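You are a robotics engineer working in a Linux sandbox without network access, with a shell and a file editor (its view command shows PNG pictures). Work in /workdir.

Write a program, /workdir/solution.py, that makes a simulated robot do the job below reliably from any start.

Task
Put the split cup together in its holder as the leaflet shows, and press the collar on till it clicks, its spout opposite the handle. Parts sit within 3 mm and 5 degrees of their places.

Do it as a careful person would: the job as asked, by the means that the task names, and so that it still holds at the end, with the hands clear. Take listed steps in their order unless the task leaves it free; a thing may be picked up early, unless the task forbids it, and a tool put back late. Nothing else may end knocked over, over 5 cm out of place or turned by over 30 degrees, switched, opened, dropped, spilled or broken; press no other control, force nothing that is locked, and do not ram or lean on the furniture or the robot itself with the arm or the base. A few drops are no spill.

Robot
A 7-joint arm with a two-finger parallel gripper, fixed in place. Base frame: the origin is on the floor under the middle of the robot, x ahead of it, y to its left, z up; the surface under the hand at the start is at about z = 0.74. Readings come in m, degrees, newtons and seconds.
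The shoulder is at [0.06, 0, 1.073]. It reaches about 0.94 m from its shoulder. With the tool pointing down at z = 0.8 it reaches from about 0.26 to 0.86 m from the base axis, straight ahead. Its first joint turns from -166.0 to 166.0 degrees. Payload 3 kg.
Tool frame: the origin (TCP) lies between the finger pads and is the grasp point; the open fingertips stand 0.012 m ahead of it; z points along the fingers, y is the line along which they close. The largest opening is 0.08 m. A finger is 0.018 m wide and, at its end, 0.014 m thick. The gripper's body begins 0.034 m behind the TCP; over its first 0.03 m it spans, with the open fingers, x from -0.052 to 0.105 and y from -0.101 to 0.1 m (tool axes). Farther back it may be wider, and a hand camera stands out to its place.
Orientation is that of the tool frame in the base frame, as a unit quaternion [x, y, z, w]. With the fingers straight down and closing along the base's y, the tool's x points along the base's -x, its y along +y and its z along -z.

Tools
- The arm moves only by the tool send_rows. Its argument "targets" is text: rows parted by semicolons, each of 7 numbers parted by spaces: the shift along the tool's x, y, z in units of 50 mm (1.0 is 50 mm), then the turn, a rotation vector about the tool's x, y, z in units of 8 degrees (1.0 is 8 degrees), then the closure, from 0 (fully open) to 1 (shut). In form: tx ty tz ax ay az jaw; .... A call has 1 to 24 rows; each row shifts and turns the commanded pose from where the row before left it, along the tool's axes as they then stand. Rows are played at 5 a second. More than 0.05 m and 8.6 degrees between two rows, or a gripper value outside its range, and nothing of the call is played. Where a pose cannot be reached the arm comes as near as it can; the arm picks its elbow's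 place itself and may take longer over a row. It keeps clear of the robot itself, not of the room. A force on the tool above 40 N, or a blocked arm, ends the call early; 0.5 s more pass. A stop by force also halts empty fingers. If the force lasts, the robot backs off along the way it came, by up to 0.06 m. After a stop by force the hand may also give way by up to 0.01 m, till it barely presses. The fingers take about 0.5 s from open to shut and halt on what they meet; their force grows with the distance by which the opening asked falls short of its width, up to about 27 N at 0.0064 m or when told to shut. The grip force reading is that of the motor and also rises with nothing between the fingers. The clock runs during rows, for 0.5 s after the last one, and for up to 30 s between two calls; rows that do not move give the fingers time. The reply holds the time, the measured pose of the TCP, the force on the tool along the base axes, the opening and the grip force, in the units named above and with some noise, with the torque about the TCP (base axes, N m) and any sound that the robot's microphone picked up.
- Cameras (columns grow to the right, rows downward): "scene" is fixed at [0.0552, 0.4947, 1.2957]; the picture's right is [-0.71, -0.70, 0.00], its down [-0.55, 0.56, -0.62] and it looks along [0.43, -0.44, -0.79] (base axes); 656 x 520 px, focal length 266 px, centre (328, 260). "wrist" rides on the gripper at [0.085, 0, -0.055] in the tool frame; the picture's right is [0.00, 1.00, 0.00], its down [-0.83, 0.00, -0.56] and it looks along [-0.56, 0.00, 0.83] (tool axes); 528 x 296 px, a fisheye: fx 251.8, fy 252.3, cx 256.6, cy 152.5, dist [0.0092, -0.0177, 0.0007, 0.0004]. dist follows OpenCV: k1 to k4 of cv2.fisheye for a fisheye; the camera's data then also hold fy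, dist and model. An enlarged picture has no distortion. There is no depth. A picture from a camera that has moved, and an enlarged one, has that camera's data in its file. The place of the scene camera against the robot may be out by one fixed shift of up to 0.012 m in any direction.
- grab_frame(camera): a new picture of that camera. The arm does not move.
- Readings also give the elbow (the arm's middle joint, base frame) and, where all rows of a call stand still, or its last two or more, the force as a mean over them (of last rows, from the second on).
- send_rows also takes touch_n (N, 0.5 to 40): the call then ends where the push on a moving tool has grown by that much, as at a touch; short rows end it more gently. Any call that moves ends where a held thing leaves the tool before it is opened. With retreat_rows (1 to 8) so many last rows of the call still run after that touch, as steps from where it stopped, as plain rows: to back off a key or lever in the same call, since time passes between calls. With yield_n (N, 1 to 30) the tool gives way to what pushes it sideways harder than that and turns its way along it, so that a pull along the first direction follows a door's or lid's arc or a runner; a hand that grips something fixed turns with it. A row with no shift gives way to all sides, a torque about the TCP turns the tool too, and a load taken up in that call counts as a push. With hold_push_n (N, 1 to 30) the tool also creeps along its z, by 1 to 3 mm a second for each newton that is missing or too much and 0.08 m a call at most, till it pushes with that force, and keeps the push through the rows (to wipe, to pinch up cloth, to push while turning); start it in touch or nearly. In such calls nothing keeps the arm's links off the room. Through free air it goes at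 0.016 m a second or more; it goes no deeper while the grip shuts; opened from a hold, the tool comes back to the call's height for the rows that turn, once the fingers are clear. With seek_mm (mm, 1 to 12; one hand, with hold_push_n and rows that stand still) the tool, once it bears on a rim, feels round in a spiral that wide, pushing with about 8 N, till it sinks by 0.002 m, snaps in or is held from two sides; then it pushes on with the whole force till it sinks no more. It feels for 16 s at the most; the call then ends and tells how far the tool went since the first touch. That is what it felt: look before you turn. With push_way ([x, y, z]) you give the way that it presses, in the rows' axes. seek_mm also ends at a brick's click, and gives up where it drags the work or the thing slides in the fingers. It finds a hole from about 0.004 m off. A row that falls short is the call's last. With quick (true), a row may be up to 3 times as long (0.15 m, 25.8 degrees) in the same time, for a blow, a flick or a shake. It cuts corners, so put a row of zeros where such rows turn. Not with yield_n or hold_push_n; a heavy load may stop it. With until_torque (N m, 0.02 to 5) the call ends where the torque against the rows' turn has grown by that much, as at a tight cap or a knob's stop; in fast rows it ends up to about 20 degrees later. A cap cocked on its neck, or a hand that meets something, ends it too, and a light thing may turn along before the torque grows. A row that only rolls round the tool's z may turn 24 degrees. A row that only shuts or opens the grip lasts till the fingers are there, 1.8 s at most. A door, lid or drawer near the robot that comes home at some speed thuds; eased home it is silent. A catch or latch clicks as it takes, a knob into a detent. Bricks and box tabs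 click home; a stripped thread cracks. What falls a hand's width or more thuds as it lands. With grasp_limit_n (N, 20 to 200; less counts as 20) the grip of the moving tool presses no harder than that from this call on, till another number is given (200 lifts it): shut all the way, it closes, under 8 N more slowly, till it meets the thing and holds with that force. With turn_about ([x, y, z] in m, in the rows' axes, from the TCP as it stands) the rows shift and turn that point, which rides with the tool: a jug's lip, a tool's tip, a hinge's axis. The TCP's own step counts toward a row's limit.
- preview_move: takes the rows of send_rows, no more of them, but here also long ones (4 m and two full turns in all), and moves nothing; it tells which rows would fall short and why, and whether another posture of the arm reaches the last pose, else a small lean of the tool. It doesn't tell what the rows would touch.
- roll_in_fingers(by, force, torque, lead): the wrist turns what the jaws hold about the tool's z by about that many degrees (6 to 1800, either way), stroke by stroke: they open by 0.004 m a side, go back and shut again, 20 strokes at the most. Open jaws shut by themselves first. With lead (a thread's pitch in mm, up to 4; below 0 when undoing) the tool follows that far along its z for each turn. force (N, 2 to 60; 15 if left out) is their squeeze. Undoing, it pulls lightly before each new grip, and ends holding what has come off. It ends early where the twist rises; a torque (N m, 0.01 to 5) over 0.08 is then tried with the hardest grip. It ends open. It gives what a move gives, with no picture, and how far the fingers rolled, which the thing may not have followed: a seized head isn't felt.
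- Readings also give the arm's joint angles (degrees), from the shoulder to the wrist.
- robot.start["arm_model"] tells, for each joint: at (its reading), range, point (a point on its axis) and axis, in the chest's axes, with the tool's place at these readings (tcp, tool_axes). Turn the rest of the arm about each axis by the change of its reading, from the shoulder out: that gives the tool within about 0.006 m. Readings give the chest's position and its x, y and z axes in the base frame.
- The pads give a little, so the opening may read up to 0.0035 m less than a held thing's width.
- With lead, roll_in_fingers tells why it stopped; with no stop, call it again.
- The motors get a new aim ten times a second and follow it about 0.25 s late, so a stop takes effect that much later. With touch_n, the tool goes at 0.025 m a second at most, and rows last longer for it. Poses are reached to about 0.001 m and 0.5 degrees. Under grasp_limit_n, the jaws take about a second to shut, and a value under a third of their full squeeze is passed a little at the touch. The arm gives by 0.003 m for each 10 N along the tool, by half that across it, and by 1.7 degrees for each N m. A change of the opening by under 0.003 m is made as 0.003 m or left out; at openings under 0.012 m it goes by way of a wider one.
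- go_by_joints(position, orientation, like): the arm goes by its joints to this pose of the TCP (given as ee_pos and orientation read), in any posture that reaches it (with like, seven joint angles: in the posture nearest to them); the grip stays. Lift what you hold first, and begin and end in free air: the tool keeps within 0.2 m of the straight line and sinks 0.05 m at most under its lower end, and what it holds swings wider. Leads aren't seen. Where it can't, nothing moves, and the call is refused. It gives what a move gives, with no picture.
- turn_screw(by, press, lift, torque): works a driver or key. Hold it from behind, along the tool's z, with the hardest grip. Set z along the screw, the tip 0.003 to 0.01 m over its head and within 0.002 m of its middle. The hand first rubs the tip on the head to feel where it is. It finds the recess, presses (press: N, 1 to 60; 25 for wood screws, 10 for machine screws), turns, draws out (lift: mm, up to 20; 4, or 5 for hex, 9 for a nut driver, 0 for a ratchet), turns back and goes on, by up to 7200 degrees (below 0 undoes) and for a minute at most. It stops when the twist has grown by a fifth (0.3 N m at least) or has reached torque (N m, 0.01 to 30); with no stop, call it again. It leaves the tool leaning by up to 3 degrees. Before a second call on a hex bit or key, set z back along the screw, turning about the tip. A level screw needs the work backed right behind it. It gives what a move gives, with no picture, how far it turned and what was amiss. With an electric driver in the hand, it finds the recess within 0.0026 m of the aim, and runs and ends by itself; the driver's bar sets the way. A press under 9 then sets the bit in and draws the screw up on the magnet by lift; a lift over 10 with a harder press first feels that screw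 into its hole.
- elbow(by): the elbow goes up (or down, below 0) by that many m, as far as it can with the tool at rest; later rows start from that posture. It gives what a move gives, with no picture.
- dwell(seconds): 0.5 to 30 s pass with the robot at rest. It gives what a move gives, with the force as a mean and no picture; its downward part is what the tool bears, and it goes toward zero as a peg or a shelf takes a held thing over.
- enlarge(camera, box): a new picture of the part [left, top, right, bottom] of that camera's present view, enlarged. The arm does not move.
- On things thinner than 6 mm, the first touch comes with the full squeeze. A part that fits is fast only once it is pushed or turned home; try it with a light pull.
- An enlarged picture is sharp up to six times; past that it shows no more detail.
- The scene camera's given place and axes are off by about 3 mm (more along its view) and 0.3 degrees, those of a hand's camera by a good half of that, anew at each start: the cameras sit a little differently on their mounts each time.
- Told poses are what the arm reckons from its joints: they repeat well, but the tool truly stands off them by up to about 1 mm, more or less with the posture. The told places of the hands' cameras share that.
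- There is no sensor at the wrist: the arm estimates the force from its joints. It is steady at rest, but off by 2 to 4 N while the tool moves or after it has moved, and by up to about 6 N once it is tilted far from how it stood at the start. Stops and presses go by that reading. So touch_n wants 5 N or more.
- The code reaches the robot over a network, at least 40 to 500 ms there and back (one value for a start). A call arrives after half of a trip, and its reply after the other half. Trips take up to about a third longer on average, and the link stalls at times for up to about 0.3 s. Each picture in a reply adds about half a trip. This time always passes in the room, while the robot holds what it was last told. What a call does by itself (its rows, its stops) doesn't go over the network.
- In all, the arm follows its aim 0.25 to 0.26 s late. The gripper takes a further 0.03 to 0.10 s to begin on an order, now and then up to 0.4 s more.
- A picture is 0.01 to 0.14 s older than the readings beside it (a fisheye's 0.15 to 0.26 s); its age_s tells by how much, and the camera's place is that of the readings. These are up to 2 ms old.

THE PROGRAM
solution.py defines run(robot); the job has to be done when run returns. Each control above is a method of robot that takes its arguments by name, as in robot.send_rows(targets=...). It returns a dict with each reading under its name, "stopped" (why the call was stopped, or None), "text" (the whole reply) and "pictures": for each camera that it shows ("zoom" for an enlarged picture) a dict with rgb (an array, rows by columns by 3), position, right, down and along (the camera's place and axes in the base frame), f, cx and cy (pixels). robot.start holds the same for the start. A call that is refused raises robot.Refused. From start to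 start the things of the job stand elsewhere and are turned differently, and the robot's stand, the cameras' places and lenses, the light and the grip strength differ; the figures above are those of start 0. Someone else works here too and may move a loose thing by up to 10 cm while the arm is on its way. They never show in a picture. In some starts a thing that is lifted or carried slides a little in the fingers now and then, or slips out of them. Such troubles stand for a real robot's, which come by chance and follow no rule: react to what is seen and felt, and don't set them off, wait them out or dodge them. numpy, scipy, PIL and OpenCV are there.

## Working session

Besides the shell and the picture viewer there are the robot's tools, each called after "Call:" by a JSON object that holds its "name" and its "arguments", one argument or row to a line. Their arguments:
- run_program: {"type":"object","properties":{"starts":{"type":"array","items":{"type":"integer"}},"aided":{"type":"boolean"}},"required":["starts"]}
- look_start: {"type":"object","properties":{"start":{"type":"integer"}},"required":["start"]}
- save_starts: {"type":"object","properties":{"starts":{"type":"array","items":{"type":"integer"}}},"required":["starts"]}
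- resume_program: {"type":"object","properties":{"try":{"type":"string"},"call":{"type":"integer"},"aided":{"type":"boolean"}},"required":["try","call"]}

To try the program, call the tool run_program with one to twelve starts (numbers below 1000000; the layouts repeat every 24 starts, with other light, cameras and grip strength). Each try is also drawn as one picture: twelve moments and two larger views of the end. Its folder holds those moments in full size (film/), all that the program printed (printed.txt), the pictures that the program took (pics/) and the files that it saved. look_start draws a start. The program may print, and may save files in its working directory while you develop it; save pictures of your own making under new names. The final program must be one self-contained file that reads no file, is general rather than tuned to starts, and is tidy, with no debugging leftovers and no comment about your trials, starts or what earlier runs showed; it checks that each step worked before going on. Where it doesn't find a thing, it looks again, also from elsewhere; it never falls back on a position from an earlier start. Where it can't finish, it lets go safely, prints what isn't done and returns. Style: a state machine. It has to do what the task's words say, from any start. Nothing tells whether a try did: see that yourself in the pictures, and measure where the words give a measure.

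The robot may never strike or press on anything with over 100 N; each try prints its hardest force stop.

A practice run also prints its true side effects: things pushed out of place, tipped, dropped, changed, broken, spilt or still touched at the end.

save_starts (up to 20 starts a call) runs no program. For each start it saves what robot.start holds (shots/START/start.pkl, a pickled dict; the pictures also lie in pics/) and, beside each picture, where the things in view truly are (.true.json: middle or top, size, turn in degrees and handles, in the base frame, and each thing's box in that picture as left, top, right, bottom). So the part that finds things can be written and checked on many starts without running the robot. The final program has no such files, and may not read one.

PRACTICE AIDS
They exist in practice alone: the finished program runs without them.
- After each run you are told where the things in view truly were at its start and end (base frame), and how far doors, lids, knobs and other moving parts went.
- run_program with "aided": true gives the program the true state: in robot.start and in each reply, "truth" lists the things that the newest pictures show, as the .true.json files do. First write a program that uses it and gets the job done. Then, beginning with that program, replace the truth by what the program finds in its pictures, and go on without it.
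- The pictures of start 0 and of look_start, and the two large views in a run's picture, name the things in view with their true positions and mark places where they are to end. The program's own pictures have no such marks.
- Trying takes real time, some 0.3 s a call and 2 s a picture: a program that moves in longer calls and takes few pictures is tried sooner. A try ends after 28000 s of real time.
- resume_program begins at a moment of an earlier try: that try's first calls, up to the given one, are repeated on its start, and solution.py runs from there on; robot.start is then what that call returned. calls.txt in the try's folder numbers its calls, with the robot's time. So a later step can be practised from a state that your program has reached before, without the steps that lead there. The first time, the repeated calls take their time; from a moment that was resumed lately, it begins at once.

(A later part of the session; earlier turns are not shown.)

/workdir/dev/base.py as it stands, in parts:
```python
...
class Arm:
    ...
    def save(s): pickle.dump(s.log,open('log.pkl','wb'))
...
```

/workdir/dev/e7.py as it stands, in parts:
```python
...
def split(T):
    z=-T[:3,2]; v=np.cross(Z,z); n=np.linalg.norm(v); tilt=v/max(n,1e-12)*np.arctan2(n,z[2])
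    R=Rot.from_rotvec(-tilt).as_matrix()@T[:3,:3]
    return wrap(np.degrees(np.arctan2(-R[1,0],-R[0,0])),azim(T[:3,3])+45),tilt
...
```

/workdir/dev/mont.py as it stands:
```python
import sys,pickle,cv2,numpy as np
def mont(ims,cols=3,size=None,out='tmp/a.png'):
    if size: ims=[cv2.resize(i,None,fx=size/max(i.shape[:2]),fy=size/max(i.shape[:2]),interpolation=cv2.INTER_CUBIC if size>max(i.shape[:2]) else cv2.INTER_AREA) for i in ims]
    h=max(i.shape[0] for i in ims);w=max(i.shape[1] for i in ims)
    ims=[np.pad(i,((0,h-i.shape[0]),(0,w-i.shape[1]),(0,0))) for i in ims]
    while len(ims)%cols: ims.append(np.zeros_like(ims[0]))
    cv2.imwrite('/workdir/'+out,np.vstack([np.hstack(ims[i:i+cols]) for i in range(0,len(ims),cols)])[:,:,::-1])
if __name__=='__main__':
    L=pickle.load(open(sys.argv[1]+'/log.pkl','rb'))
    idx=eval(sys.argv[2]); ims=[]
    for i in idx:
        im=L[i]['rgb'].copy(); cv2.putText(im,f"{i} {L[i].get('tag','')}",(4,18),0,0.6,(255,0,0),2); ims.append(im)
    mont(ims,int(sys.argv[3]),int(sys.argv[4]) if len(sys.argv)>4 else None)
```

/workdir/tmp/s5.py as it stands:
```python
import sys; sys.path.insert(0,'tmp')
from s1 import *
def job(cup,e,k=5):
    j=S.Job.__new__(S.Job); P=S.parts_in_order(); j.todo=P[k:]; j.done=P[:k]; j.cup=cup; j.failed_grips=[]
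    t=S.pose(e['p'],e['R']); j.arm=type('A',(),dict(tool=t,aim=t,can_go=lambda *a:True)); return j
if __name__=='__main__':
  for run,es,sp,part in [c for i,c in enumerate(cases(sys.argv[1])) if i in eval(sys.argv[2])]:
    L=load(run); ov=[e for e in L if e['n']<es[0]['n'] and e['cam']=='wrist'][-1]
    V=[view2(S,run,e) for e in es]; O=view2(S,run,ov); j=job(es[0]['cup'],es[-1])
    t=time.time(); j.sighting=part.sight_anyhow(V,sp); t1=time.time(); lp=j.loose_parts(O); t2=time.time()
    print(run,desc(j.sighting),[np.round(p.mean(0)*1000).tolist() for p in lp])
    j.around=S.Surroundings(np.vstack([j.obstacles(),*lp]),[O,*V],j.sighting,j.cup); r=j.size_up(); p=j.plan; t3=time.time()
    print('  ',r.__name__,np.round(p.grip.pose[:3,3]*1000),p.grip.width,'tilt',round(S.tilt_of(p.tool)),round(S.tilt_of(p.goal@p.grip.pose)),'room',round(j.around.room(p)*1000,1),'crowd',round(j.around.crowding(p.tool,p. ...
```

```bash
cd /workdir && cat src/a_geometry.py src/d_arm.py
```

```text
"""Put the split cup together: five dividers, the handle, and the collar pressed on till it clicks.

Parts are found by fitting their outlines to pictures of the wrist camera. A state machine (Job)
takes each part through finding, grasping, checking the hold, fitting and checking the result.
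Lengths are in metres and angles in degrees; part drawings are written in millimetres.
"""
import copy
import itertools
from collections import Counter
from contextlib import suppress
from dataclasses import dataclass, replace

import cv2
import numpy as np
from scipy.ndimage import map_coordinates
from scipy.spatial.transform import Rotation

MM = 0.001
UP = np.array([0.0, 0.0, 1.0])


# ---------------------------------------------------------------- poses (4 x 4 matrices)

def pose(position=(0, 0, 0), rotation=np.eye(3)):
    matrix = np.eye(4)
    matrix[:3, :3], matrix[:3, 3] = rotation, position
    return matrix


def turn(x=0.0, y=0.0, z=0.0):
    """The rotation matrix of a rotation vector."""
    return Rotation.from_rotvec([x, y, z], degrees=True).as_matrix()


def rotation_vector(rotation):
    return Rotation.from_matrix(rotation).as_rotvec(degrees=True)


def inverse(frame):
    return np.linalg.inv(frame)


def place(frame, points):
    """Points given in a frame, in the frame's parent."""
    return np.asarray(points) @ frame[:3, :3].T + frame[:3, 3]


def shifted(frame, by):
    return pose(frame[:3, 3] + by, frame[:3, :3])


def spun(frame, yaw):
    """A frame turned about its own z."""
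    return frame @ pose(rotation=turn(z=yaw))


def turned_about(frame, rotation, pivot):
    return pose(pivot + rotation @ (frame[:3, 3] - pivot), rotation @ frame[:3, :3])


def moved(frame, change):
    """A frame shifted (mm) and turned along and about its own axes."""
    return frame @ pose(change[:3] * MM, turn(*change[3:]))


def change_between(before, after):
    """The shift (mm) and turn that take one frame to another, along and about the first one's axes."""
    step = inverse(before) @ after
    return np.r_[step[:3, 3] / MM, rotation_vector(step[:3, :3])]


def heading(yaw):
    """The level unit vector of a yaw."""
    return np.array([np.cos(np.radians(yaw)), np.sin(np.radians(yaw)), 0.0])


def bearing(vector):
    """The yaw of a vector."""
    return float(np.degrees(np.arctan2(vector[1], vector[0])))


def wrap(angle, middle=0.0, period=360.0):
    return (angle - middle + period / 2) % period - period / 2 + middle


def length(vector):
    return float(np.linalg.norm(vector))


def angle_between(a, b):
    return float(np.degrees(np.arctan2(length(np.cross(a, b)), np.dot(a, b))))


# ---------------------------------------------------------------- shapes (lists of convex solids)

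def box(xs, ys, zs, bevel=0.0):
    """The corners of a box, its edges cut back by a bevel."""
    corners = np.array(list(itertools.product(xs, ys, zs)), float)
    if bevel:
        inward = np.sign(corners.mean(0) - corners) * bevel
        corners = np.vstack([corners + inward * keep for keep in 1 - np.eye(3)])
    return corners * MM


def ring(radii, zs, first=0.0, last=360.0, step=7.5):
    """A ring, or an arc of one, as a row of wedges."""
    angles = np.radians(np.linspace(first, last, round((last - first) / step) + 1))
    return [np.array([(r * np.cos(a), r * np.sin(a), z) for a in pair for r in radii for z in zs]) * MM
            for pair in zip(angles, angles[1:])]


def both_sides(solid):
    return [solid, solid * (1, -1, 1)]


def prism(outline, zs):
    return np.array([(x, y, z) for x, y in outline for z in zs]) * MM


def divider_shape(size):
    """A plate whose two lower corners are cut off."""
    half = size / 2
    return [np.vstack([box((-half, half), (-1.5, 1.5), (3, 58)), box((3 - half, half - 3), (-1.5, 1.5), (0,))])]


# A part's frame lies in the middle of its foot; x runs the way that the cup's x does when it is fitted.
HANDLE_SHAPE = [box((-23, -19.5), (-8, 8), (0, 32), 0.45), box((-20.5, -10.5), (-3.9, 3.9), (2, 32), 0.4),
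                box((-12, 22.5), (-6.8, 6.8), (21.3, 32), 1.15), box((13, 22.5), (-6.8, 6.8), (0.3, 30), 1.15)]
COLLAR_SHAPE = (ring((53.75, 56.75), (0, 23.7), -157.5, 157.5) + ring((53.75, 56.75), (0, 11.5), 157.5, 202.5)
                + ring((46, 55), (7.9, 11.5)) + [box((55, 64), (-11.4, 11.4), (0, 11.5), 0.5)]
                + both_sides(prism([(-50.3, 21.2), (-51.7, 23.6), (-71, 8.2), (-72.4, 10.6)], (8, 23.7)))
                + [prism([(-50.3, 21.2), (-50.3, -21.2), (-71.9, 9), (-71.9, -9)], (9, 11.5))])

# The cup's frame lies in the middle of its rim, x toward the handle's slot.
CUP_BODY = [np.vstack(ring((53,), (-50, 0)))]
CUP_RIM = [np.vstack(pair) for pair in zip(ring((50, 52.2), (0,), step=5), ring((53.15,), (-1,), step=5))]
SLOT_BLOCK = [box((52, 61), (-11.5, 11.5), (-44.5, -8.5))]
SLOT_FACES = (both_sides(box((53.5, 61), (8.55, 11.5), (-8.5,))) + both_sides(box((58.25, 61), (4.55, 8.55), (-8.5,)))
              + both_sides(box((61,), (4.55, 11.5), (-44.5, -8.5))) + [box((61,), (-11.5, 11.5), (-44.5, -41.5))])


def finger_shape(opening):
    """Both fingers, in the tool's frame."""
    gap = opening / 2 / MM
    link = np.array([(x, gap + y, z) for x in (-10, 10) for y, z in ((8, -8), (15, -8), (17, -34), (32, -34))])
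    return both_sides(box((-9, 9), (gap, gap + 14), (-9, 10))) + both_sides(link * MM)


# ---------------------------------------------------------------- the arm

SHOULDER = np.array([0.06, 0.0, 1.073])
CAMERA_MOUNT = np.array([0.085, 0.0, -0.055])
FINGERS_DOWN = np.diag([-1.0, 1.0, -1.0])
EASY_YAWS = (-97, 178)
FULL_OPENING = 0.08
FINGERTIP = 0.012


def azimuth(point):
    """The yaw at which a point lies from the shoulder."""
    return bearing(point - SHOULDER)


def downward(position, yaw):
    """The tool with its fingers straight down and its camera looking along a yaw."""
    return pose(position, turn(z=yaw) @ FINGERS_DOWN)


def yaw_and_tilt(tool):
    """The tool's yaw, counted within the wrist's range, and its tilt as a rotation vector."""
    back = -tool[:3, 2]
    axis = np.cross(UP, back)
    tilt = axis / max(length(axis), 1e-9) * angle_between(UP, back)
    return wrap(bearing(-turn(*-tilt) @ tool[:3, 0]), azimuth(tool[:3, 3]) + 45), tilt


def tilt_of(tool):
    return angle_between(tool[:3, 2], -UP)


def awkwardness(tool):
    """By how much the tool's yaw lies outside the range that the wrist takes with ease."""
    yaw = yaw_and_tilt(tool)[0] - azimuth(tool[:3, 3])
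    return abs(yaw - np.clip(yaw, *EASY_YAWS))


def spare_reach(tool):
    """How far the wrist stays short of the stretched arm's length."""
    flange = tool[:3, 3] - 0.2104 * tool[:3, 2] - SHOULDER
    along = flange @ tool[:3, 2]
    return 0.7193 - np.hypot(along, length(flange - along * tool[:3, 2]) - 0.088)


def within_reach(tool, pivot=None, stroke=0.0):
    """The tool, leaned outward about a pivot just so far that the arm reaches it and a stroke beyond."""
    pivot = tool[:3, 3] if pivot is None else pivot
    for lean in np.arange(0, 40, 0.25):
        leaned = turned_about(tool, turn(*heading(azimuth(pivot) - 90) * lean), pivot)
        if spare_reach(advanced(leaned, stroke)) > 0.004:
            break
    return leaned


def advanced(tool, by):
    """The tool moved along its fingers."""
    return shifted(tool, by * tool[:3, 2])


def at_height(tool, z):
    return shifted(tool, (z - tool[2, 3]) * UP)


def path_between(start, target, step):
    """Poses along a straight line, with the wrist turning the way that keeps it within its range."""
    ends = np.array([np.r_[tool[:3, 3], np.hstack(yaw_and_tilt(tool))] for tool in (start, target)])
    way = ends[1] - ends[0]
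    count = int(max(length(way[:3]) / step, (abs(way[3]) + length(way[4:])) / 7)) + 1
    return [turned_about(downward(row[:3], row[3]), turn(*row[4:]), row[:3])
            for row in np.linspace(*ends, count + 1)[1:]]


class Mishap(Exception):
    """A move ended early: the arm was blocked or fell short, or what it held left the fingers."""


class Arm:
    """Moves the tool to poses of the base frame, and takes pictures with the wrist camera."""

    def __init__(self, robot):
        self.robot = robot
        self.read(robot.start)
        self.aim, self.opening, self.mount = self.tool, FULL_OPENING, CAMERA_MOUNT
        self.white = white_of(robot.start["pictures"]["wrist"])
        self.first_view, self.first_tool = View(robot.start["pictures"]["wrist"], self.white), self.tool

    def read(self, reply):
        self.tool = pose(reply["ee_pos"], Rotation.from_quat(reply["orientation"]).as_matrix())
        self.width, self.joints, self.heard = reply["width"], reply["joint angles"], str(reply.get("heard", ""))

    def rows(self, poses):
        """The text of the rows that lead from the last aim through these poses."""
        steps = [change_between(before, after) for before, after in zip([self.aim, *poses], poses)]
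        rows = [[*step[:3] / 50, *step[3:] / 8, 1 - self.opening / FULL_OPENING] for step in steps]
        return "; ".join(" ".join(f"{x:.5f}" for x in row) for row in rows)

    def play(self, poses, touch=None):
        """Plays a row for each pose. Tells whether a touch of the given force ended them."""
        guard = {"touch_n": touch} if touch else {}
        for first in range(0, len(poses), 24):
            batch = poses[first:first + 24]
            reply = self.robot.send_rows(targets=self.rows(batch), **guard)
            self.read(reply)
            stopped = reply["stopped"] or ("fell short" if length(change_between(batch[-1], self.tool)) > 20 else "")
            self.aim = self.tool if stopped else batch[-1]
            if "as much as was asked" in stopped:
                return True
            if stopped:
                raise Mishap(stopped)
        return False

    def go(self, target, step=0.03, touch=None, pressing=False):
        """Moves straight to a pose and stands still. Tells whether a touch ended the move."""
        target = within_reach(target)
        touched = self.play([*path_between(self.aim, target, step), target], touch)
        if not touched and not pressing:
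            # Rows are steps from the last aim, so what is known of that aim is kept true to the readings.
            miss = change_between(self.aim, self.tool)
            self.aim = moved(self.aim, miss * (0.4 if length(miss[:3]) < 1.5 else 1))
        return touched

    def draw_along(self, by, push):
        """Moves sideways and all the while presses down on what the fingertips touch."""
        poses = [shifted(self.aim, by * share) for share in np.linspace(0, 1, 24)]
        self.read(self.robot.send_rows(targets=self.rows(poses), hold_push_n=push))
        self.aim = self.tool

    def can_go(self, *targets):
        """Whether the arm would reach these poses, one after the other."""
        return "fall short" not in self.robot.preview_move(targets=self.rows(targets))["text"]

    def unwind(self):
        """Takes the posture in which the arm stands in one upright plane, if there is a way to it."""
        position, orientation = self.tool[:3, 3], Rotation.from_matrix(self.tool[:3, :3]).as_quat()
        ahead = azimuth(position)
        plane = [ahead, -10, 0, 130, 0, 60, ahead - yaw_and_tilt(self.tool)[0]]
        with suppress(self.robot.Refused):
            self.read(self.robot.go_by_joints(position=position.tolist(), orientation=orientation.tolist(), like=plane))
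            self.aim = self.tool

    def lift_elbow(self):
        """Takes the elbow as high as it goes with the tool at rest."""
        with suppress(self.robot.Refused):
            self.read(self.robot.elbow(by=0.3))

    def rise(self, z):
        if self.aim[2, 3] < z - 0.005:
            self.go(at_height(self.aim, z))

    def travel(self, target):
        """Goes to a pose by way of a height at which the hand is clear of the work."""
        self.rise(min(target[2, 3], RIM_Z + 0.08))
        self.go(target)

    def set_opening(self, opening):
        self.opening = opening
        self.play([self.aim] * 2)

    def picture(self, points=None, margin=0.0):
        """The wrist camera's whole picture, or the enlarged part of it that holds the points and a margin."""
        if points is None:
            return self.robot.grab_frame(camera="wrist")["pictures"]["wrist"]
        points = place(self.first_tool @ inverse(self.tool), points)
        pixels, border = self.first_view.project(points), margin * self.first_view.scale(points.mean(0))
        size = np.array(self.first_view.size[::-1])
        low = np.clip(pixels.min(0) - border, 0, size - 40)
        high = np.clip(pixels.max(0) + border, low + 40, size)
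        return self.robot.enlarge(camera="wrist", box=[int(x) for x in (*low, *high)])["pictures"]["zoom"]

    def look(self, solids=None, frame=None, margin=0.01):
        """A view of everything, or a close one of solids that stand at a pose."""
        picture = self.picture() if solids is None else self.picture(place(frame, np.vstack(solids)), margin)
        return View(picture, self.white, place(self.tool, self.mount)).without(finger_shape(self.width), self.tool)
```

```bash
cd /workdir && ls runs | tail -20; ls runs/065_start346; cat runs/065_start346/printed.txt; sed -n 140,260p runs/065_start346/calls.txt | cut -c1-200; cat dev/resume.sh dev/drop.py dev/build.sh; cat tmp/s14.py
```

```text
064_start187
064_start188
064_start189
064_start190
064_start191
064_start192
065_start193
065_start194
065_start195
065_start196
065_start197
065_start198
065_start199
065_start344
065_start345
065_start346
065_start347
065_start348
066_start344
066_start346
calls.txt
film
film.png
pics
printed.txt
solution.py
Not done: handle, collar
140 221.2 s send_rows
141 221.4 s enlarge
142 224.1 s send_rows
143 228.5 s send_rows
144 229.8 s send_rows
145 229.9 s enlarge
146 231.7 s send_rows
147 233.1 s send_rows
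148 233.2 s enlarge
149 235.9 s send_rows
150 236.9 s send_rows
151 238.8 s send_rows
152 238.9 s enlarge
153 243.2 s send_rows
154 243.3 s grab_frame
155 247.8 s send_rows
156 247.9 s enlarge
157 251.9 s send_rows
158 252.1 s enlarge
159 256.5 s send_rows
160 256.6 s enlarge
161 261.0 s preview_move
162 262.4 s send_rows
163 267.7 s send_rows
164 270.7 s send_rows
165 271.9 s send_rows
166 273.8 s send_rows
167 275.2 s send_rows
168 278.7 s send_rows
169 282.5 s send_rows
170 284.9 s send_rows
171 286.1 s send_rows
172 287.2 s send_rows
173 288.6 s send_rows
174 289.8 s send_rows
175 295.2 s send_rows
176 295.4 s grab_frame
177 299.6 s send_rows
178 299.7 s enlarge
179 303.6 s send_rows
180 303.8 s enlarge
181 308.1 s send_rows
182 308.2 s enlarge
183 312.2 s preview_move
184 315.0 s send_rows
185 320.5 s send_rows
186 323.5 s send_rows
187 324.5 s send_rows
188 325.7 s send_rows
189 327.6 s send_rows
190 329.0 s send_rows
191 330.1 s send_rows
192 333.8 s send_rows
193 336.3 s send_rows
194 337.5 s send_rows
195 338.5 s send_rows
196 339.9 s send_rows
197 341.1 s send_rows
198 346.6 s send_rows
199 346.7 s grab_frame
200 351.0 s send_rows
201 351.1 s enlarge
202 354.8 s send_rows
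203 354.9 s enlarge
204 359.2 s send_rows
205 359.3 s enlarge
206 363.5 s preview_move
207 366.3 s send_rows
208 371.8 s send_rows
209 375.0 s send_rows
210 376.0 s send_rows
211 377.2 s send_rows
212 379.1 s send_rows
213 380.5 s send_rows
214 381.5 s send_rows
215 385.2 s send_rows
216 387.6 s send_rows
217 388.9 s send_rows
218 389.9 s send_rows
219 391.3 s send_rows
220 392.5 s send_rows
221 398.0 s send_rows
222 398.2 s grab_frame
223 402.4 s send_rows
224 402.7 s enlarge
225 406.5 s send_rows
226 406.7 s enlarge
227 411.0 s send_rows
228 411.1 s enlarge
229 415.1 s preview_move
230 417.9 s send_rows
231 423.5 s send_rows
232 426.4 s send_rows
233 427.5 s send_rows
234 428.7 s send_rows
235 430.6 s send_rows
236 432.0 s send_rows
237 433.1 s send_rows
238 436.8 s send_rows
239 439.2 s send_rows
240 440.4 s send_rows
241 441.4 s send_rows
242 442.9 s send_rows
243 444.1 s send_rows
244 449.5 s send_rows
245 449.6 s grab_frame
246 453.8 s send_rows
247 453.9 s enlarge
248 457.6 s send_rows
249 457.7 s enlarge
250 462.0 s send_rows
251 462.2 s enlarge
252 466.2 s preview_move
253 467.8 s send_rows
254 473.1 s send_rows
255 476.1 s send_rows
256 477.3 s send_rows
257 479.1 s send_rows
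258 480.6 s send_rows
259 485.8 s send_rows
260 489.5 s send_rows
#!/bin/sh
# dev/resume.sh RUN CALL: builds a solution that takes up RUN's knowledge of cup and camera
cd /workdir; dev/build.sh
python3 - "$1" "$2" >> solution.py <<'P'
import sys; sys.path.insert(0,'dev')
from logs import load
e=[e for e in load('runs/'+sys.argv[1]) if e['n']<=int(sys.argv[2])][-1]
print(f"""
def _ready(self):
    self.cup=np.array({e['cup'].tolist()}); self.arm.mount=np.array({e['mount'].tolist()}); self.arm.white=np.array({e['white'].tolist()})
    for p in self.todo: p.astray=p.name=={e['tag'].split(' ',1)[1]!r}
    return self.inspect
Job.get_ready=_ready""")
P
# practice harness: lets one part go in mid-carry. DROP=(names, stop afterwards)
_rows=Arm.rows; _D={}
def _rows2(self,poses):
    t=_rows(self,poses); j=_ST['job']
    if 'rng' not in _D:
        _D['rng']=g=np.random.default_rng(int(abs(self.first_tool[:3,3]).sum()*1e4)); _D['k']=DROP[0][g.integers(len(DROP[0]))]; _D['f']=g.uniform(*DROP[2])
    if _ST['state'].startswith('align') and len(j.done)==_D['k'] and 'done' not in _D and len(poses)>3:
        R=[r.split() for r in t.split('; ')]; k=int(_D['f']*len(R)); _D['done']=1
        for r in R[k:]: r[6]='%.3f'%(1-(j.plan.grip.width+.004)/.08)
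        t='; '.join(' '.join(r) for r in R); print('   OFF DROP',j.part.name,k,len(R))
    return t
Arm.rows=_rows2
if DROP[1]:
    _find=Job.find
    def _find2(self):
        if 'done' not in _D: return _find(self)
        _ST['state']='dropped'
        for b,l in [(0,.17),(0,-.17),(0,0)]: self.overlook(self.cup[:3,3],b,l); self.arm.look()
        self.arm.look([box((-220,220),(-170,170),(-68,))],pose(self.cup[:3,3],turn(z=azimuth(self.cup[:3,3])+90)))
    Job.find=_find2
#!/bin/sh
# dev/build.sh [final]
cd /workdir; cat src/*.py > solution.py
[ "$1" = final ] || cat dev/tail.py >> solution.py
python3 -c "import solution" && rm -rf __pycache__; wc -l solution.py
import sys; sys.path.insert(0,'tmp')
from s5 import *
for run,es,sp,part in [c for i,c in enumerate(cases('061_start320')) if i in (3,4)]:
    L=load(run); ov=[e for e in L if e['n']<es[0]['n'] and e['cam']=='wrist'][-1]
    V=[view2(S,run,e) for e in es]; O=view2(S,run,ov); j=job(es[0]['cup'],es[-1])
    j.sighting=part.sight_anyhow(V,sp); A=S.Surroundings(np.vstack([j.obstacles(),*j.loose_parts(O)]),[O,*V],j.sighting,j.cup)
    print(np.round(j.sighting.pose[:3,:3],2)[2])
    P=[p for p in part.rescues(j.sighting.pose,j.cup,A.bare_spot()) if p.grip.drawback<10]
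    rows=[(j.drawbacks(p)+S.tilt_of(p.take)/20+10*A.crowding(p.take,p.grip.opening)+1500*max(-.002-A.room(p),0),p) for p in P]
    rows.sort(key=lambda r:r[0]); seen=set()
    for c,p in rows:
        k=(tuple(np.round(p.grip.pose[:3,3]*1000)),p.grip.width)
        if k in seen: continue
        seen.add(k); print('  %.1f'%c,np.round(p.grip.pose[:3,3]*1000),p.grip.width,'db %.1f'%p.grip.drawback,'tilt %.0f %.0f'%(S.tilt_of(p.take),S.tilt_of(p.put)),'strain %.1f %.1f'%(S.strain(p.take),S.strain(p.put)),'crowd %.2f room %.1f'%(A.crowding(p.take,p.grip.opening),A.room(p)*1000),'tab %.1f %.1f'%(S.above_table(p.take,p.grip.opening)*1000,S.above_table(p.put,p.grip.opening)*1000))
        if len(seen)>4: break
```

```bash
cd /workdir && ls runs/065_start346/pics | grep png | sed -n 30,200p | tr '\n' ' '; cat tmp/s5.py; cat dev/tail.py; cat dev/data.py | head -60
```

```text
110_zoom.png 112_wrist.png 115_zoom.png 119_zoom.png 123_zoom.png 127_zoom.png 128_zoom.png 138_zoom.png 140_wrist.png 143_zoom.png 147_zoom.png 151_zoom.png 154_zoom.png 155_zoom.png 165_zoom.png 168_wrist.png 170_zoom.png 175_zoom.png 178_zoom.png 182_zoom.png 185_wrist.png 187_zoom.png 189_zoom.png 192_zoom.png 210_wrist.png 212_zoom.png 215_zoom.png 217_zoom.png 236_wrist.png 238_zoom.png 240_zoom.png 243_zoom.png 261_wrist.png 264_zoom.png 266_zoom.png 268_zoom.png 287_wrist.png 289_zoom.png 291_zoom.png 293_zoom.png 310_wrist.png 313_zoom.png 315_zoom.png 317_zoom.png 336_wrist.png 338_zoom.png 341_zoom.png 343_zoom.png 360_wrist.png 362_zoom.png 364_zoom.png 366_zoom.png 384_wrist.png 386_zoom.png 389_zoom.png 391_zoom.png 407_wrist.png 409_zoom.png 411_zoom.png 413_zoom.png 424_wrist.png 426_zoom.png 428_zoom.png 430_zoom.png 448_wrist.png 450_zoom.png 452_zoom.png 454_zoom.png 472_wrist.png 474_zoom.png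 476_zoom.png 478_zoom.png 494_zoom.png 496_wrist.png 498_zoom.png 500_zoom.png 502_zoom.png 514_zoom.png 516_wrist.png 518_zoom.png 520_zoom.png 522_zoom.png 538_zoom.png 540_wrist.png 542_zoom.png 544_zoom.png 546_zoom.png 560_zoom.png import sys; sys.path.insert(0,'tmp')
from s1 import *
def job(cup,e,k=5):
    j=S.Job.__new__(S.Job); P=S.parts_in_order(); j.todo=P[k:]; j.done=P[:k]; j.cup=cup; j.failed_grips=[]
    t=S.pose(e['p'],e['R']); j.arm=type('A',(),dict(tool=t,aim=t,can_go=lambda *a:True)); return j
if __name__=='__main__':
  for run,es,sp,part in [c for i,c in enumerate(cases(sys.argv[1])) if i in eval(sys.argv[2])]:
    L=load(run); ov=[e for e in L if e['n']<es[0]['n'] and e['cam']=='wrist'][-1]
    V=[view2(S,run,e) for e in es]; O=view2(S,run,ov); j=job(es[0]['cup'],es[-1])
    t=time.time(); j.sighting=part.sight_anyhow(V,sp); t1=time.time(); lp=j.loose_parts(O); t2=time.time()
    print(run,desc(j.sighting),[np.round(p.mean(0)*1000).tolist() for p in lp])
    j.around=S.Surroundings(np.vstack([j.obstacles(),*lp]),[O,*V],j.sighting,j.cup); r=j.size_up(); p=j.plan; t3=time.time()
    print('  ',r.__name__,np.round(p.grip.pose[:3,3]*1000),p.grip.width,'tilt',round(S.tilt_of(p.tool)),round(S.tilt_of(p.goal@p.grip.pose)),'room',round(j.around.room(p)*1000,1),'crowd',round(j.around.crowding(p.tool,p.grip.opening),2),np.round(p.goal[:3,3]*1000),'up',round(S.angle_between(S.UP,p.goal[:3,2])),t3-t2)


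# ======== dev logging (not part of the final program)
import io as _io, contextlib as _cl, pickle as _pk, traceback as _tb
_LOG=[]; _ST=dict(state='',job=None,t=0,truth=None,n=0)
np.set_printoptions(precision=2,suppress=True,linewidth=200)
def _r(x,k=2): return np.round(np.asarray(x,float),k).tolist()
class _Robot:
    def __init__(s,r): s.r=r; s.start=r.start; s.Refused=r.Refused
    def __getattr__(s,name):
        def call(**k):
            try: rep=getattr(s.r,name)(**k)
            except s.Refused as e: print('   REFUSED',name,e); raise
            _ST['n']+=1; _ST['t']=rep.get('time',_ST['t']); _ST['rep']=rep if 'ee_pos' in rep else _ST.get('rep')
            if rep.get('heard'): print('   HEARD',rep['heard'],rep.get('contact_force'))
            if rep.get('stopped') and 'as much as was asked' not in rep['stopped']: print('   STOP',rep['stopped'],rep['ee_pos'],rep['contact_force'])
            if name in('grab_frame','enlarge'):
                j=_ST['job']; a=j.arm; _ST['truth']=rep.get('truth')
                _LOG.append(dict(n=_ST['n'],cam=k['camera'] if name=='grab_frame' else 'zoom',tag=_ST['state'],p=a.tool[:3,3].copy(),R=a.tool[:3,:3].copy(),width=a.width,truth=rep.get('truth'),time=_ST['t'],mount=a.mount.copy(),white=a.white.copy(),cup=j.cup,hold=j.hold))
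            return rep
        return call
def _wrap_state(name):
    f=getattr(Job,name)
    def g(self):
        _ST['state']=name+' '+(self.part.name if self.todo else ''); q=self.arm.joints; print('%s #%d t%.0f'%(_ST['state'],_ST['n'],_ST['t']),*(['Q',q] if abs(q[2])>45 else []))
        r=f(self)
        if name in('gauge','inspect') and self.cup is not None: print('   cup',_r(self.cup[:2,3]*1000,1),_r(bearing(self.cup[:3,0])),'mount',_r((self.arm.mount-CAMERA_MOUNT)*1000,1))
        if name=='size_up' and self.plan: print('   plan',_r(self.plan.grip.pose[:3,3]*1000,0),'w',self.plan.grip.width,'tilt',_r(angle_between(-UP,self.plan.tool[:3,2]),0),'goal',_r(self.plan.goal[:3,3]*1000,0))
        if name in('find','approach','search') and self.sighting and not (name=='find' and r==self.search): print('   sight',"t%.0f n%.0f"%(angle_between(UP,self.sighting.pose[:3,2]),angle_between(UP,self.sighting.pose[:3,1])),_r(self.sighting.middle*1000,0),_r(bearing(self.sighting.pose[:3,0]),0),_r(self.sighting.score))
        if name=='approach' and self.plan: print('   grip',_r(self.plan.grip.pose[:3,3]*1000,0),_r(bearing(-self.plan.grip.pose[:3,0]),0),'lean',_r(angle_between(-UP,self.plan.tool[:3,2]),1))
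        if name in('pinch','lift','align') and self.hold is not None: print('   hold',_r(change_between(inverse(self.plan.grip.pose),self.hold),1),'w',self.arm.width,'sup',_r(_ST.get('sup',0)),'ov',_r(self.part.overlap(self.hold)*1000,1))
        return r
    g.__name__=name; setattr(Job,name,g)
for _n in 'get_ready survey gauge inspect find approach grasp lift put_back align insert push_home press recover give_up finish pinch back_off size_up drag set_down scoop search salvage stand_up'.split():
    if hasattr(Job,_n): _wrap_state(_n)
_fit=fit
def fit(*a,**k):
    r=_fit(*a,**k)
    if a[2] is not None: _ST.setdefault('sups',[]).append(r[1]); _ST['sup']=max(_ST['sups'])
    return r
_look=Arm.look
def _look2(self,*a,**k):
    _ST['sups']=[]; return _look(self,*a,**k)
Arm.look=_look2
_go=Arm.go
def _go2(self,target,*a,**k):
    r=_go(self,target,*a,**k); j=_ST['job']; d=change_between(within_reach(target),self.tool)
    if _ST['state'].startswith('insert') and j.hold is not None and k.get('touch'):
        m=place(inverse(j.cup@j.part.seat)@self.tool@j.hold,j.part.mouth)-j.part.mouth-j.part.travel*UP
        print('   mouth',_r(m*1000,1),'touch' if r else '',_r(change_between(j.cup@j.part.seat,self.tool@j.hold)[3:],1))
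    elif r: print('   touch',_r(d[:3],1),_ST['rep']['contact_force'])
    elif not k.get('pressing') and length(d[:3])>3: print('   OFF',_r(d,1),_ST['rep']['joint angles'])
    return r
Arm.go=_go2
def run(robot):
    b=_io.StringIO()
    try:
        with _cl.redirect_stdout(b):
            _ST['job']=j=Job(_Robot(robot)); j.run(); print('END t%.0f calls %d'%(_ST['t'],_ST['n']))
    except Exception: b.write(_tb.format_exc())
    finally: open('out.txt','w').write(b.getvalue()); _pk.dump(_LOG,open('log.pkl','wb')); print(*b.getvalue().splitlines()[-2:])
import sys,glob,numpy as np,cv2
sys.path.insert(0,'/workdir/dev')
from logs import load,pic
from mont import mont
ns={}
def lib(*names):
    import types
    m=types.ModuleType('sol'); sys.modules['sol']=m
    exec(compile(''.join(open(f).read() for f in sorted(glob.glob('/workdir/src/*.py')) if not names or f.split('/')[-1][0] in names),'sol','exec'),m.__dict__); return m
RUNS=sorted(glob.glob('/workdir/runs/011_start[23]')+glob.glob('/workdir/runs/012_*')+glob.glob('/workdir/runs/014_*')+glob.glob('/workdir/runs/015_*'),key=lambda r:int(r.split('start')[-1]))
def tpose(S,t):
    n=t['name']; R=S.turn(z=t['yaw']); c=np.array(t['centre'],float)
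    if 'cup body' in n: c=c-0.0045*R[:,0]; c[2]=0.808
    elif 'collar' in n: c=c+0.0042*R[:,0]; c[2]-=0.012
    elif 'handle' in n: c[2]-=0.016
    elif 'divider' in n: c[2]-=0.029
    return S.pose(c,R)
def tfind(e,name,near=None):
    L=[t for t in e['truth'] or [] if name in t['name']]
    if near is not None: L.sort(key=lambda t:np.linalg.norm(np.array(t['centre'])-near))
    return L
import pickle
def getview(S,run,e,cal=True):
    off,W=pickle.load(open('/workdir/tmp/cal.pkl','rb'))[run]
    v=S.View(pic(run,e),W,e['p']+e['R']@(off+[.085,0,-.055])); v=v.without(S.finger_shape(e['width']),S.pose(e['p'],e['R'])); return v
def overlay(S,v,shape,F,colour,k=2,crop=True,text=''):
    im=cv2.resize(np.clip(v.rgb,0,255).astype(np.uint8),None,fx=k,fy=k,interpolation=cv2.INTER_CUBIC)
    p,n=v.outline(shape,F); uv=v.project(S.place(F,p))
    if len(p)==0: return im
    o,c=v.edges(uv,n,colour,4)
    for u,oo,cc in zip(uv,o,c):
        cv2.circle(im,tuple(int(x*16) for x in (u+.5)*k-.5),20,(0,255,0) if cc>.15 and abs(oo)<.75 else (255,255,0) if cc>.15 and abs(oo)<1.5 else (255,0,0),-1,cv2.LINE_AA,4)
    if crop:
        lo=np.maximum(uv.min(0)-20,0).astype(int)*k; hi=(uv.max(0)+20).astype(int)*k; im=im[lo[1]:hi[1],lo[0]:hi[0]].copy()
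    cv2.putText(im,text,(4,20),0,.7,(255,0,0),2)
    return im
def rel(S,A,B):
    D=np.linalg.inv(A)@B; return np.r_[D[:3,3]*1000,S.rotation_vector(D[:3,:3])]
np.set_printoptions(precision=2,suppress=True,linewidth=200)
def view2(S,run,e):
    v=S.View(pic(run,e),e['white'],e['p']+e['R']@e['mount']); v=v.without(S.finger_shape(e['width']),S.pose(e['p'],e['R'])); return v
def entries(run,tag): return [e for e in load(run) if e['tag'].startswith(tag)]
```

```bash
cd /workdir && cat src/b_view.py src/c_find.py
```

```text
# ---------------------------------------------------------------- pictures

# Colours as (hue, its tolerance, least saturation, most saturation), with the white put right.
PURPLE, RED = (275, 45, 0.22, 2), (12, 12, 0.62, 2)
YELLOW, TEAL = (50, 14, 0.58, 2), (172, 28, 0.18, 2)
BROWN, GREY = (24, 6, 0.35, 0.65), (0, 360, -1, 0.16)
BARE_WOOD = (38, 6.5, 0.2, 0.5)


class View:
    """A picture and its camera, with the colour cast (white) taken out."""

    def __init__(self, picture, white, origin=None):
        self.rgb = cv2.GaussianBlur((picture["rgb"] / white).astype(np.float32), (0, 0), 0.7)
        self.hsv = cv2.cvtColor(self.rgb / 255, cv2.COLOR_RGB2HSV)
        self.size = self.rgb.shape[:2]
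        self.hidden = np.zeros(self.size, bool)
        self.origin = np.asarray(picture["position"] if origin is None else origin, float)
        self.axes = np.array([picture["right"], picture["down"], picture["along"]], float)
        self.focal = np.array([picture["f"], picture.get("fy", picture["f"])], float)
        self.centre = np.array([picture["cx"], picture["cy"]], float) - 0.5
        self.fisheye = picture["dist"] if picture.get("model") == "fisheye" else None
        self.maps = {}

    def likeness(self, colour):
        """How much each pixel has this colour, from 0 to 1."""
        if colour not in self.maps:
            hue, tolerance, least, most = colour
            h, s, v = np.moveaxis(self.hsv, -1, 0)
            margins = [(tolerance - abs(wrap(h - hue))) / 4, (s - least) / 0.08, (most - s) / 0.08, (v - 0.07) / 0.04]
            self.maps[colour] = np.clip(np.min(margins, 0) + 0.5, 0, 1)
        return self.maps[colour]

    def radius(self, angle):
        """How far from the centre, in focal lengths, a ray at this angle to the axis falls."""
        if self.fisheye is None:
            return np.tan(np.minimum(angle, 1.5))
        return angle * np.polyval([*self.fisheye[::-1], 1.0], angle ** 2)

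    def project(self, points):
        local = (np.asarray(points) - self.origin) @ self.axes.T
        aside = np.linalg.norm(local[..., :2], axis=-1, keepdims=True) + 1e-12
        angle = np.minimum(np.arctan2(aside, local[..., 2:]), 1.6)
        return self.centre + self.focal * self.radius(angle) * local[..., :2] / aside

    def on_level(self, pixel, z):
        """The point at height z that a pixel shows, or None if it looks past that level."""
        aside = (np.asarray(pixel, float) - self.centre) / self.focal + 1e-9
        angles = np.linspace(0, 1.45, 600)
        angle = np.interp(length(aside), self.radius(angles), angles)
        ray = np.r_[np.sin(angle) * aside / length(aside), np.cos(angle)] @ self.axes
        return self.origin + ray * (z - self.origin[2]) / ray[2] if ray[2] < -0.2 else None

    def scale(self, point):
        """Pixels to the metre at a point."""
        return self.focal[0] / length(point - self.origin)

    def shows(self, pixels):
        within = ((pixels >= 2) & (pixels <= np.array(self.size[::-1]) - 3)).all(-1)
        return within & (sample(self.hidden.view(np.uint8), pixels) < 0.5)

    def draw(self, solids, frame):
        """The mask that solids cover, and the hull of each as (corner numbers, pixels)."""
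        mask, hulls = np.zeros(self.size, np.uint8), []
        pixels = self.project(place(frame, np.vstack(solids))).astype(np.float32)
        for corners in np.split(pixels, np.cumsum([len(solid) for solid in solids])[:-1]):
            order = cv2.convexHull(corners, returnPoints=False)[:, 0]
            cv2.fillConvexPoly(mask, np.rint(corners[order] * 16).astype(np.int32), 1, shift=4)
            hulls.append((order, corners[order]))
        return mask, hulls

    def without(self, solids, frame):
        """The same view with what these solids cover left out of all measuring."""
        view = copy.copy(self)
        view.hidden = self.hidden | (grown(self.draw(solids, frame)[0], 4) > 0)
        return view

    def share(self, colour, mask):
        """How much of a mask has this colour."""
        return float(self.likeness(colour)[mask > 0].mean()) if mask.any() else 0.0

    def outline(self, solids, frame):
        """Points on the visible outline of solids, in their own frame, and its outward normals."""
        mask, hulls = self.draw(solids, frame)
        ends = np.vstack([np.stack([solid[order], solid[np.roll(order, -1)]], 1)
                          for solid, (order, _) in zip(solids, hulls)])
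        runs = np.vstack([np.roll(corners, -1, 0) - corners for _, corners in hulls])
        spans = np.linalg.norm(runs, axis=1) + 1e-9
        counts = np.clip(np.rint(spans / 3), 0, 60).astype(int)
        edge = np.repeat(np.arange(len(counts)), counts)
        share = (np.arange(len(edge)) - np.repeat(np.cumsum(counts) - counts, counts) + 0.5) / counts[edge]
        points = ends[edge, 0] + share[:, None] * (ends[edge, 1] - ends[edge, 0])
        normals = (runs[:, ::-1] * (1, -1) / spans[:, None])[edge]
        pixels = self.project(place(frame, points))
        keep = self.shows(pixels) & (sample(mask, pixels + 2.2 * normals) < 0.3)
        return points[keep], normals[keep]

    def edges(self, pixels, normals, colour, reach):
        """Where along each normal the thing ends, and how clearly. With no colour: where it gets darker."""
        steps = np.arange(-reach - 3, reach + 4)
        line = pixels[:, None] + steps[:, None] * normals[:, None]
        rgb = sample(self.rgb, line)
        slope = np.linalg.norm(rgb[:, 2:] - rgb[:, :-2], axis=-1)
        if colour is None:
            level = np.log(rgb.sum(-1) + 30)
            drop = (level[:, 2:-4] - level[:, 4:-2]) * 6
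        else:
            level = sample(self.likeness(colour), line)
            drop = np.maximum(level[:, :-6], level[:, 1:-5]) - np.minimum(level[:, 5:-1], level[:, 6:])
        peak = (slope[:, 2:-2] >= slope[:, 1:-3]) & (slope[:, 2:-2] >= slope[:, 3:-1])
        clear = np.clip(drop, 0, 1) * peak * slope[:, 2:-2] / (slope[:, 2:-2] + 12) * self.shows(line[:, 3:-3])
        best = np.argmax(clear * np.exp(-0.5 * (steps[3:-3] / reach) ** 2), 1)
        rows = np.arange(len(best))
        before, at, after = (slope[rows, best + k] for k in (1, 2, 3))
        between = np.clip((after - before) / (2 * np.maximum(2 * at - before - after, 1e-6)), -0.5, 0.5)
        return steps[3:-3][best] + between, clear[rows, best]


def sample(image, pixels):
    """Values of a picture at pixels given as (..., 2), between the pixels' centres too."""
    if image.ndim == 3:
        return np.stack([sample(image[..., channel], pixels) for channel in range(3)], -1)
    return map_coordinates(image, [pixels[..., 1], pixels[..., 0]], np.float32, order=1, mode="nearest")


def grown(mask, by):
    return cv2.dilate(mask, cv2.getStructuringElement(cv2.MORPH_ELLIPSE, (2 * by + 1, 2 * by + 1)))


def white_of(picture):
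    """The colour cast of a picture, from its bright and nearly grey pixels."""
    rgb = cv2.blur(picture["rgb"].astype(np.float32), (5, 5)).reshape(-1, 3)
    rgb = rgb[(rgb.min(1) > 80) & (rgb.max(1) < 250)]
    white = np.ones(3)
    for limit in (0.26, 0.18, 0.12):
        even = rgb / white
        pale = rgb[even.min(1) > (1 - limit) * even.max(1)]
        if len(pale) > 200:
            white = np.median(pale / pale.mean(1, keepdims=True), 0)
    return white


# ---------------------------------------------------------------- fitting shapes to pictures

def fit(views, solids, colour, guess, spread, reach=4.0):
    """Moves a guessed pose till the solids' outline lies on edges of the pictures.

    The spread tells how far the guess may be off along (mm) and about its own axes, the reach how
    far (mm) to look for edges at first. Gives the pose and the share of the outline that was found.
    """
    change, spread, support = np.zeros(6), np.asarray(spread, float), 0.0
    for stage in (1, 1, 0.6, 0.35, 0.2, 0):
        frame, marks = moved(guess, change), []
        for view in views:
            points, normals = view.outline(solids, frame)
            pixels = view.project(place(frame, points))
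            span = int(np.clip(reach * MM * stage * view.scale(frame[:3, 3]), 3, 40))
            offsets, clear = view.edges(pixels, normals, colour, span)
            # A long straight edge counts for little more than a short one.
            shares = 1 / ((normals @ normals.T > 0.97).sum(1) + 8)
            marks.append((view, points, normals, (pixels * normals).sum(1) + offsets, clear, shares, 0 * shares + span))
        targets, clear, shares, spans = (np.concatenate([mark[k] for mark in marks]) for k in (3, 4, 5, 6))
        if len(targets) < 12:
            return guess, 0.0

        def misses(trial):
            return targets - np.concatenate([(view.project(place(moved(guess, trial), points)) * normals).sum(1)
                                             for view, points, normals, *_ in marks])

        miss = misses(change)
        slopes = np.stack([(miss - misses(change + 0.05 * axis)) / 0.05 for axis in np.eye(6)], 1)
        step = np.zeros(6)
        for softness in (1, 0.6, 0.35, 0.35):
            weights = 25 * shares * clear / (1 + ((miss - slopes @ step) / (softness * spans)) ** 2) ** 2
            weighted = slopes.T * weights
            step = np.linalg.solve(weighted @ slopes + np.diag(spread ** -2), weighted @ miss - change / spread ** 2)
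        change += step
        support = float(np.average((clear > 0.15) & (abs(miss - slopes @ step) < 1.5), weights=shares))
    return moved(guess, change), support


def best_fit(view, solids, colour, guesses, spread, reach=3.0):
    """The best of the fits that begin at several guesses."""
    return max((fit([view], solids, colour, guess, spread, reach) for guess in guesses), key=lambda trial: trial[1])


def stencil(view, solids, frame):
    """Weights that add up to 1 over the solids and to -1 over a band around them."""
    mask = view.draw(solids, frame)[0]
    band = grown(mask, int(np.clip(3 * MM * view.scale(frame[:3, 3]), 2, 12))) - mask
    mask, band = mask * ~view.hidden, band * ~view.hidden
    return (mask / max(mask.sum(), 1) - band / max(band.sum(), 1)).astype(np.float32)


def agreement(view, solids, colour, frame):
    """1 where the colour fills the solids' outline and no more, 0 where it has nothing to do with it."""
    return float((stencil(view, solids, frame) * view.likeness(colour)).sum())


# ---------------------------------------------------------------- finding the cup

TABLE_Z = 0.74
RIM_Z = TABLE_Z + 0.068
CUP_FLOOR_Z = TABLE_Z + 0.009
HOLDER_Z = TABLE_Z + 0.018
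BLOCK_Z = TABLE_Z + 0.022


def spot_cup(view):
    """The middle of a grey disc of the cup's size in a brown holder, or None."""
    cell = 0.004
    xs, ys = np.meshgrid(np.arange(-0.9, 1.0, cell), np.arange(-0.95, 0.95, cell))
    radii = np.hypot(*np.meshgrid(*[np.arange(-18, 19) * cell] * 2))
    disc, band = radii < 0.050, (radii > 0.057) & (radii < 0.067)

    def mean_over(area, colour, z):
        pixels = view.project(np.dstack([xs, ys, np.full_like(xs, z)]))
        level = sample(view.likeness(colour), pixels) * view.shows(pixels)
        return cv2.filter2D(level, -1, area / area.sum())

    rim = mean_over(disc, GREY, RIM_Z) - mean_over(band, GREY, RIM_Z)
    score = rim * np.minimum(mean_over(band, BROWN, HOLDER_Z) / 0.3, 1)
    best = np.unravel_index(np.argmax(score), score.shape)
    return np.array([xs[best], ys[best], RIM_Z]) if score[best] > 0.3 else None


def fit_rim(view, cup, reach=4.0, rise=1.0):
    """The cup's pose with its place measured anew, and how much of the rim bears that out."""
    return fit([view], CUP_RIM, None, cup, (reach, reach, rise, 0.1, 0.1, 0.01), reach)


def spot_slot(views, middle):
    """The cup's yaw, roughly: the side on which something grey stands out from its body."""
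    clear = [(view, grown(view.draw(CUP_BODY, pose(middle))[0], 3) == 0) for view in views]

    def greyness(yaw):
        masks = [(view, free & (view.draw(SLOT_BLOCK, pose(middle, turn(z=yaw)))[0] > 0)) for view, free in clear]
        return sum((view.likeness(GREY)[mask] - 0.6).sum() for view, mask in masks)

    return max(range(0, 360, 3), key=greyness)


def fit_slot(view, cup, doubt):
    """The cup's pose with its yaw measured on the handle's slot, and how much of the slot bears that out."""
    guesses = [spun(cup, yaw) for yaw in range(-doubt, doubt + 1)]
    turned, support = best_fit(view, SLOT_FACES, None, guesses, (0.1, 0.05, 0.1, 0.01, 0.01, 2), 1.0)
    return pose(cup[:3, 3], turn(z=bearing(turned[:3, 0]))), support


# ---------------------------------------------------------------- finding loose parts

@dataclass(eq=False)
class Rest:
    """A way for a part to stand or lie: what shows of it, how it is turned, and the height it rests on."""
    shape: list
    rotation: np.ndarray
    level: float
    yaws: range = range(0, 360, 10)
    spread: tuple = (5, 5, 0.6, 0.3, 0.3, 8)

    def at(self, spot, yaw):
        """The part's pose when the middle of what shows of it lies over a spot."""
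        rotation = turn(z=yaw) @ self.rotation
        corners = np.vstack(self.shape) @ rotation.T
        middle = rotation @ middle_of(self.shape)
        return pose([spot[0] - middle[0], spot[1] - middle[1], self.level - corners[:, 2].min()], rotation)


@dataclass
class Sighting:
    """A pose in which a part was seen, and how well the pictures bear it out, from 0 to 1."""
    rest: Rest
    pose: np.ndarray
    score: float

    @property
    def middle(self):
        return place(self.pose, middle_of(self.rest.shape))

    @property
    def upright(self):
        """The pose without the lean that a slot allows: fingers that lean would wedge the part in it."""
        return turned_about(self.pose, turn(z=bearing(self.pose[:3, 0])) @ self.pose[:3, :3].T, self.middle)


def middle_of(solids):
    corners = np.vstack(solids)
    return (corners.min(0) + corners.max(0)) / 2


def patches(view, colour, least_area, least_wood=0.0):
    """The middles (pixels) of the patches of a colour that aren't printed on white paper, with some table around."""
    coloured = np.uint8((view.likeness(colour) > 0.5) & ~view.hidden)
    count, labels, stats, middles = cv2.connectedComponentsWithStats(coloured)
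    for label in range(1, count):
        spot = view.on_level(middles[label], TABLE_Z + 0.02)
        if spot is None or stats[label, cv2.CC_STAT_AREA] < least_area * view.scale(spot) ** 2:
            continue
        mask = np.uint8(labels == label)
        near, far = ((grown(mask, by) > grown(mask, 3)) & ~view.hidden for by in (6, 20))
        if view.share(GREY, near) < 0.6 and view.share(BARE_WOOD, far) >= least_wood:
            yield middles[label]


def match(view, colour, rest, pixel):
    """Poses near a pixel in which a part fits the colour there, the best first."""
    height = place(rest.at((0, 0), 0), middle_of(rest.shape))[2]
    spot = view.on_level(pixel, height)
    if spot is None:
        return []
    slack = int(0.035 * view.scale(spot))
    level = np.pad(view.likeness(colour), slack)
    found = []
    for yaw in rest.yaws:
        weights = stencil(view, rest.shape, rest.at(spot, yaw))
        left, top, wide, high = cv2.boundingRect(np.uint8(weights != 0))
        if not wide:
            continue
        scores = cv2.matchTemplate(level[top:top + high + 2 * slack, left:left + wide + 2 * slack],
                                   weights[top:top + high, left:left + wide], cv2.TM_CCORR)
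        _, score, _, where = cv2.minMaxLoc(scores)
        there = view.on_level(pixel + np.array(where) - slack, height)
        if there is not None:
            found.append(Sighting(rest, rest.at(there, yaw), score))
    return sorted(found, key=lambda sighting: -sighting.score)


def tumbled_poses(views, solids, colour, spot):
    """Poses near a spot, however turned, in which solids cover much of their colour and little else; the best first."""
    random = np.random.default_rng(int(views[0].rgb.sum()))
    middle = middle_of(solids)
    owners = [solids[number] for number in np.linspace(0, len(solids) - 1, 60).round().astype(int)]
    points = np.array([random.dirichlet(np.full(len(solid), 1.5 / len(solid))) @ solid for solid in owners]) - middle
    levels = [cv2.GaussianBlur(view.likeness(colour) * ~view.hidden, (0, 0), MM * view.scale(spot)) for view in views]

    def merit(guesses):
        clouds = guesses[:, None, :3] + points @ Rotation.from_rotvec(guesses[:, 3:]).as_matrix().transpose(0, 2, 1)
        fills, areas = [], []
        for view, level in zip(views, levels):
            pixels = view.project(clouds)
            scatter = pixels - pixels.mean(1, keepdims=True)
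            fills.append(sample(level, pixels) * (clouds[..., 2] > TABLE_Z - 3 * MM))
            areas.append(np.sqrt(abs(np.linalg.det(scatter.transpose(0, 2, 1) @ scatter))))
        return (np.mean(fills, 0) ** 2).mean(1) * np.mean(np.mean(fills, 2) * areas, 0) ** 0.5

    guesses = np.c_[spot + random.normal(0, 0.02, (2500, 3)), Rotation.random(2500, random).as_rotvec()]
    scores = merit(guesses)
    for stride in np.geomspace(1, 0.1, 240):
        trials = guesses + stride * random.normal(0, np.repeat([0.008, 0.25], 3), guesses.shape)
        trial_scores = merit(trials)
        better = trial_scores > scores
        guesses[better], scores[better] = trials[better], trial_scores[better]
        keep = np.argsort(-scores)[:max(int(0.97 * len(scores)), 40)]
        guesses, scores = guesses[keep], scores[keep]
    return [pose(guess[:3], turn(*np.degrees(guess[3:]))) @ pose(-middle) for guess in guesses]


def refined(views, colour, rest, guess):
    """A sighting fitted to pictures, scored by its colour and its outline alike."""
    frame, support = fit(views, rest.shape, colour, guess, rest.spread)
    filling = np.mean([agreement(view, rest.shape, colour, frame) for view in views])
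    return Sighting(rest, frame, (support + filling) / 2)
```

```bash
cd /workdir && python3 - <<'P'
from PIL import Image, ImageDraw
import glob
fs=sorted(glob.glob('runs/065_start346/pics/*.png'))
fs=[f for f in fs if int(f.split('/')[-1][:3])>=168]
sel=[f for f in fs if int(f.split('/')[-1][:3]) in (175,178,182,185,187,189,192,210,212,215,217,238,240,243,264,266,268,426,428,430)]
W=5; s=(380,260)
im=Image.new('RGB',(W*s[0],(len(sel)+W-1)//W*s[1]))
for i,f in enumerate(sel):
    p=Image.open(f).convert('RGB'); p.thumbnail(s); d=ImageDraw.Draw(p); d.text((3,3),f.split('/')[-1],fill=(255,0,0)); im.paste(p,(i%W*s[0],i//W*s[1]))
im.save('tmp/a.png'); print(im.size)
P
```

```text
(1900, 1040)
```

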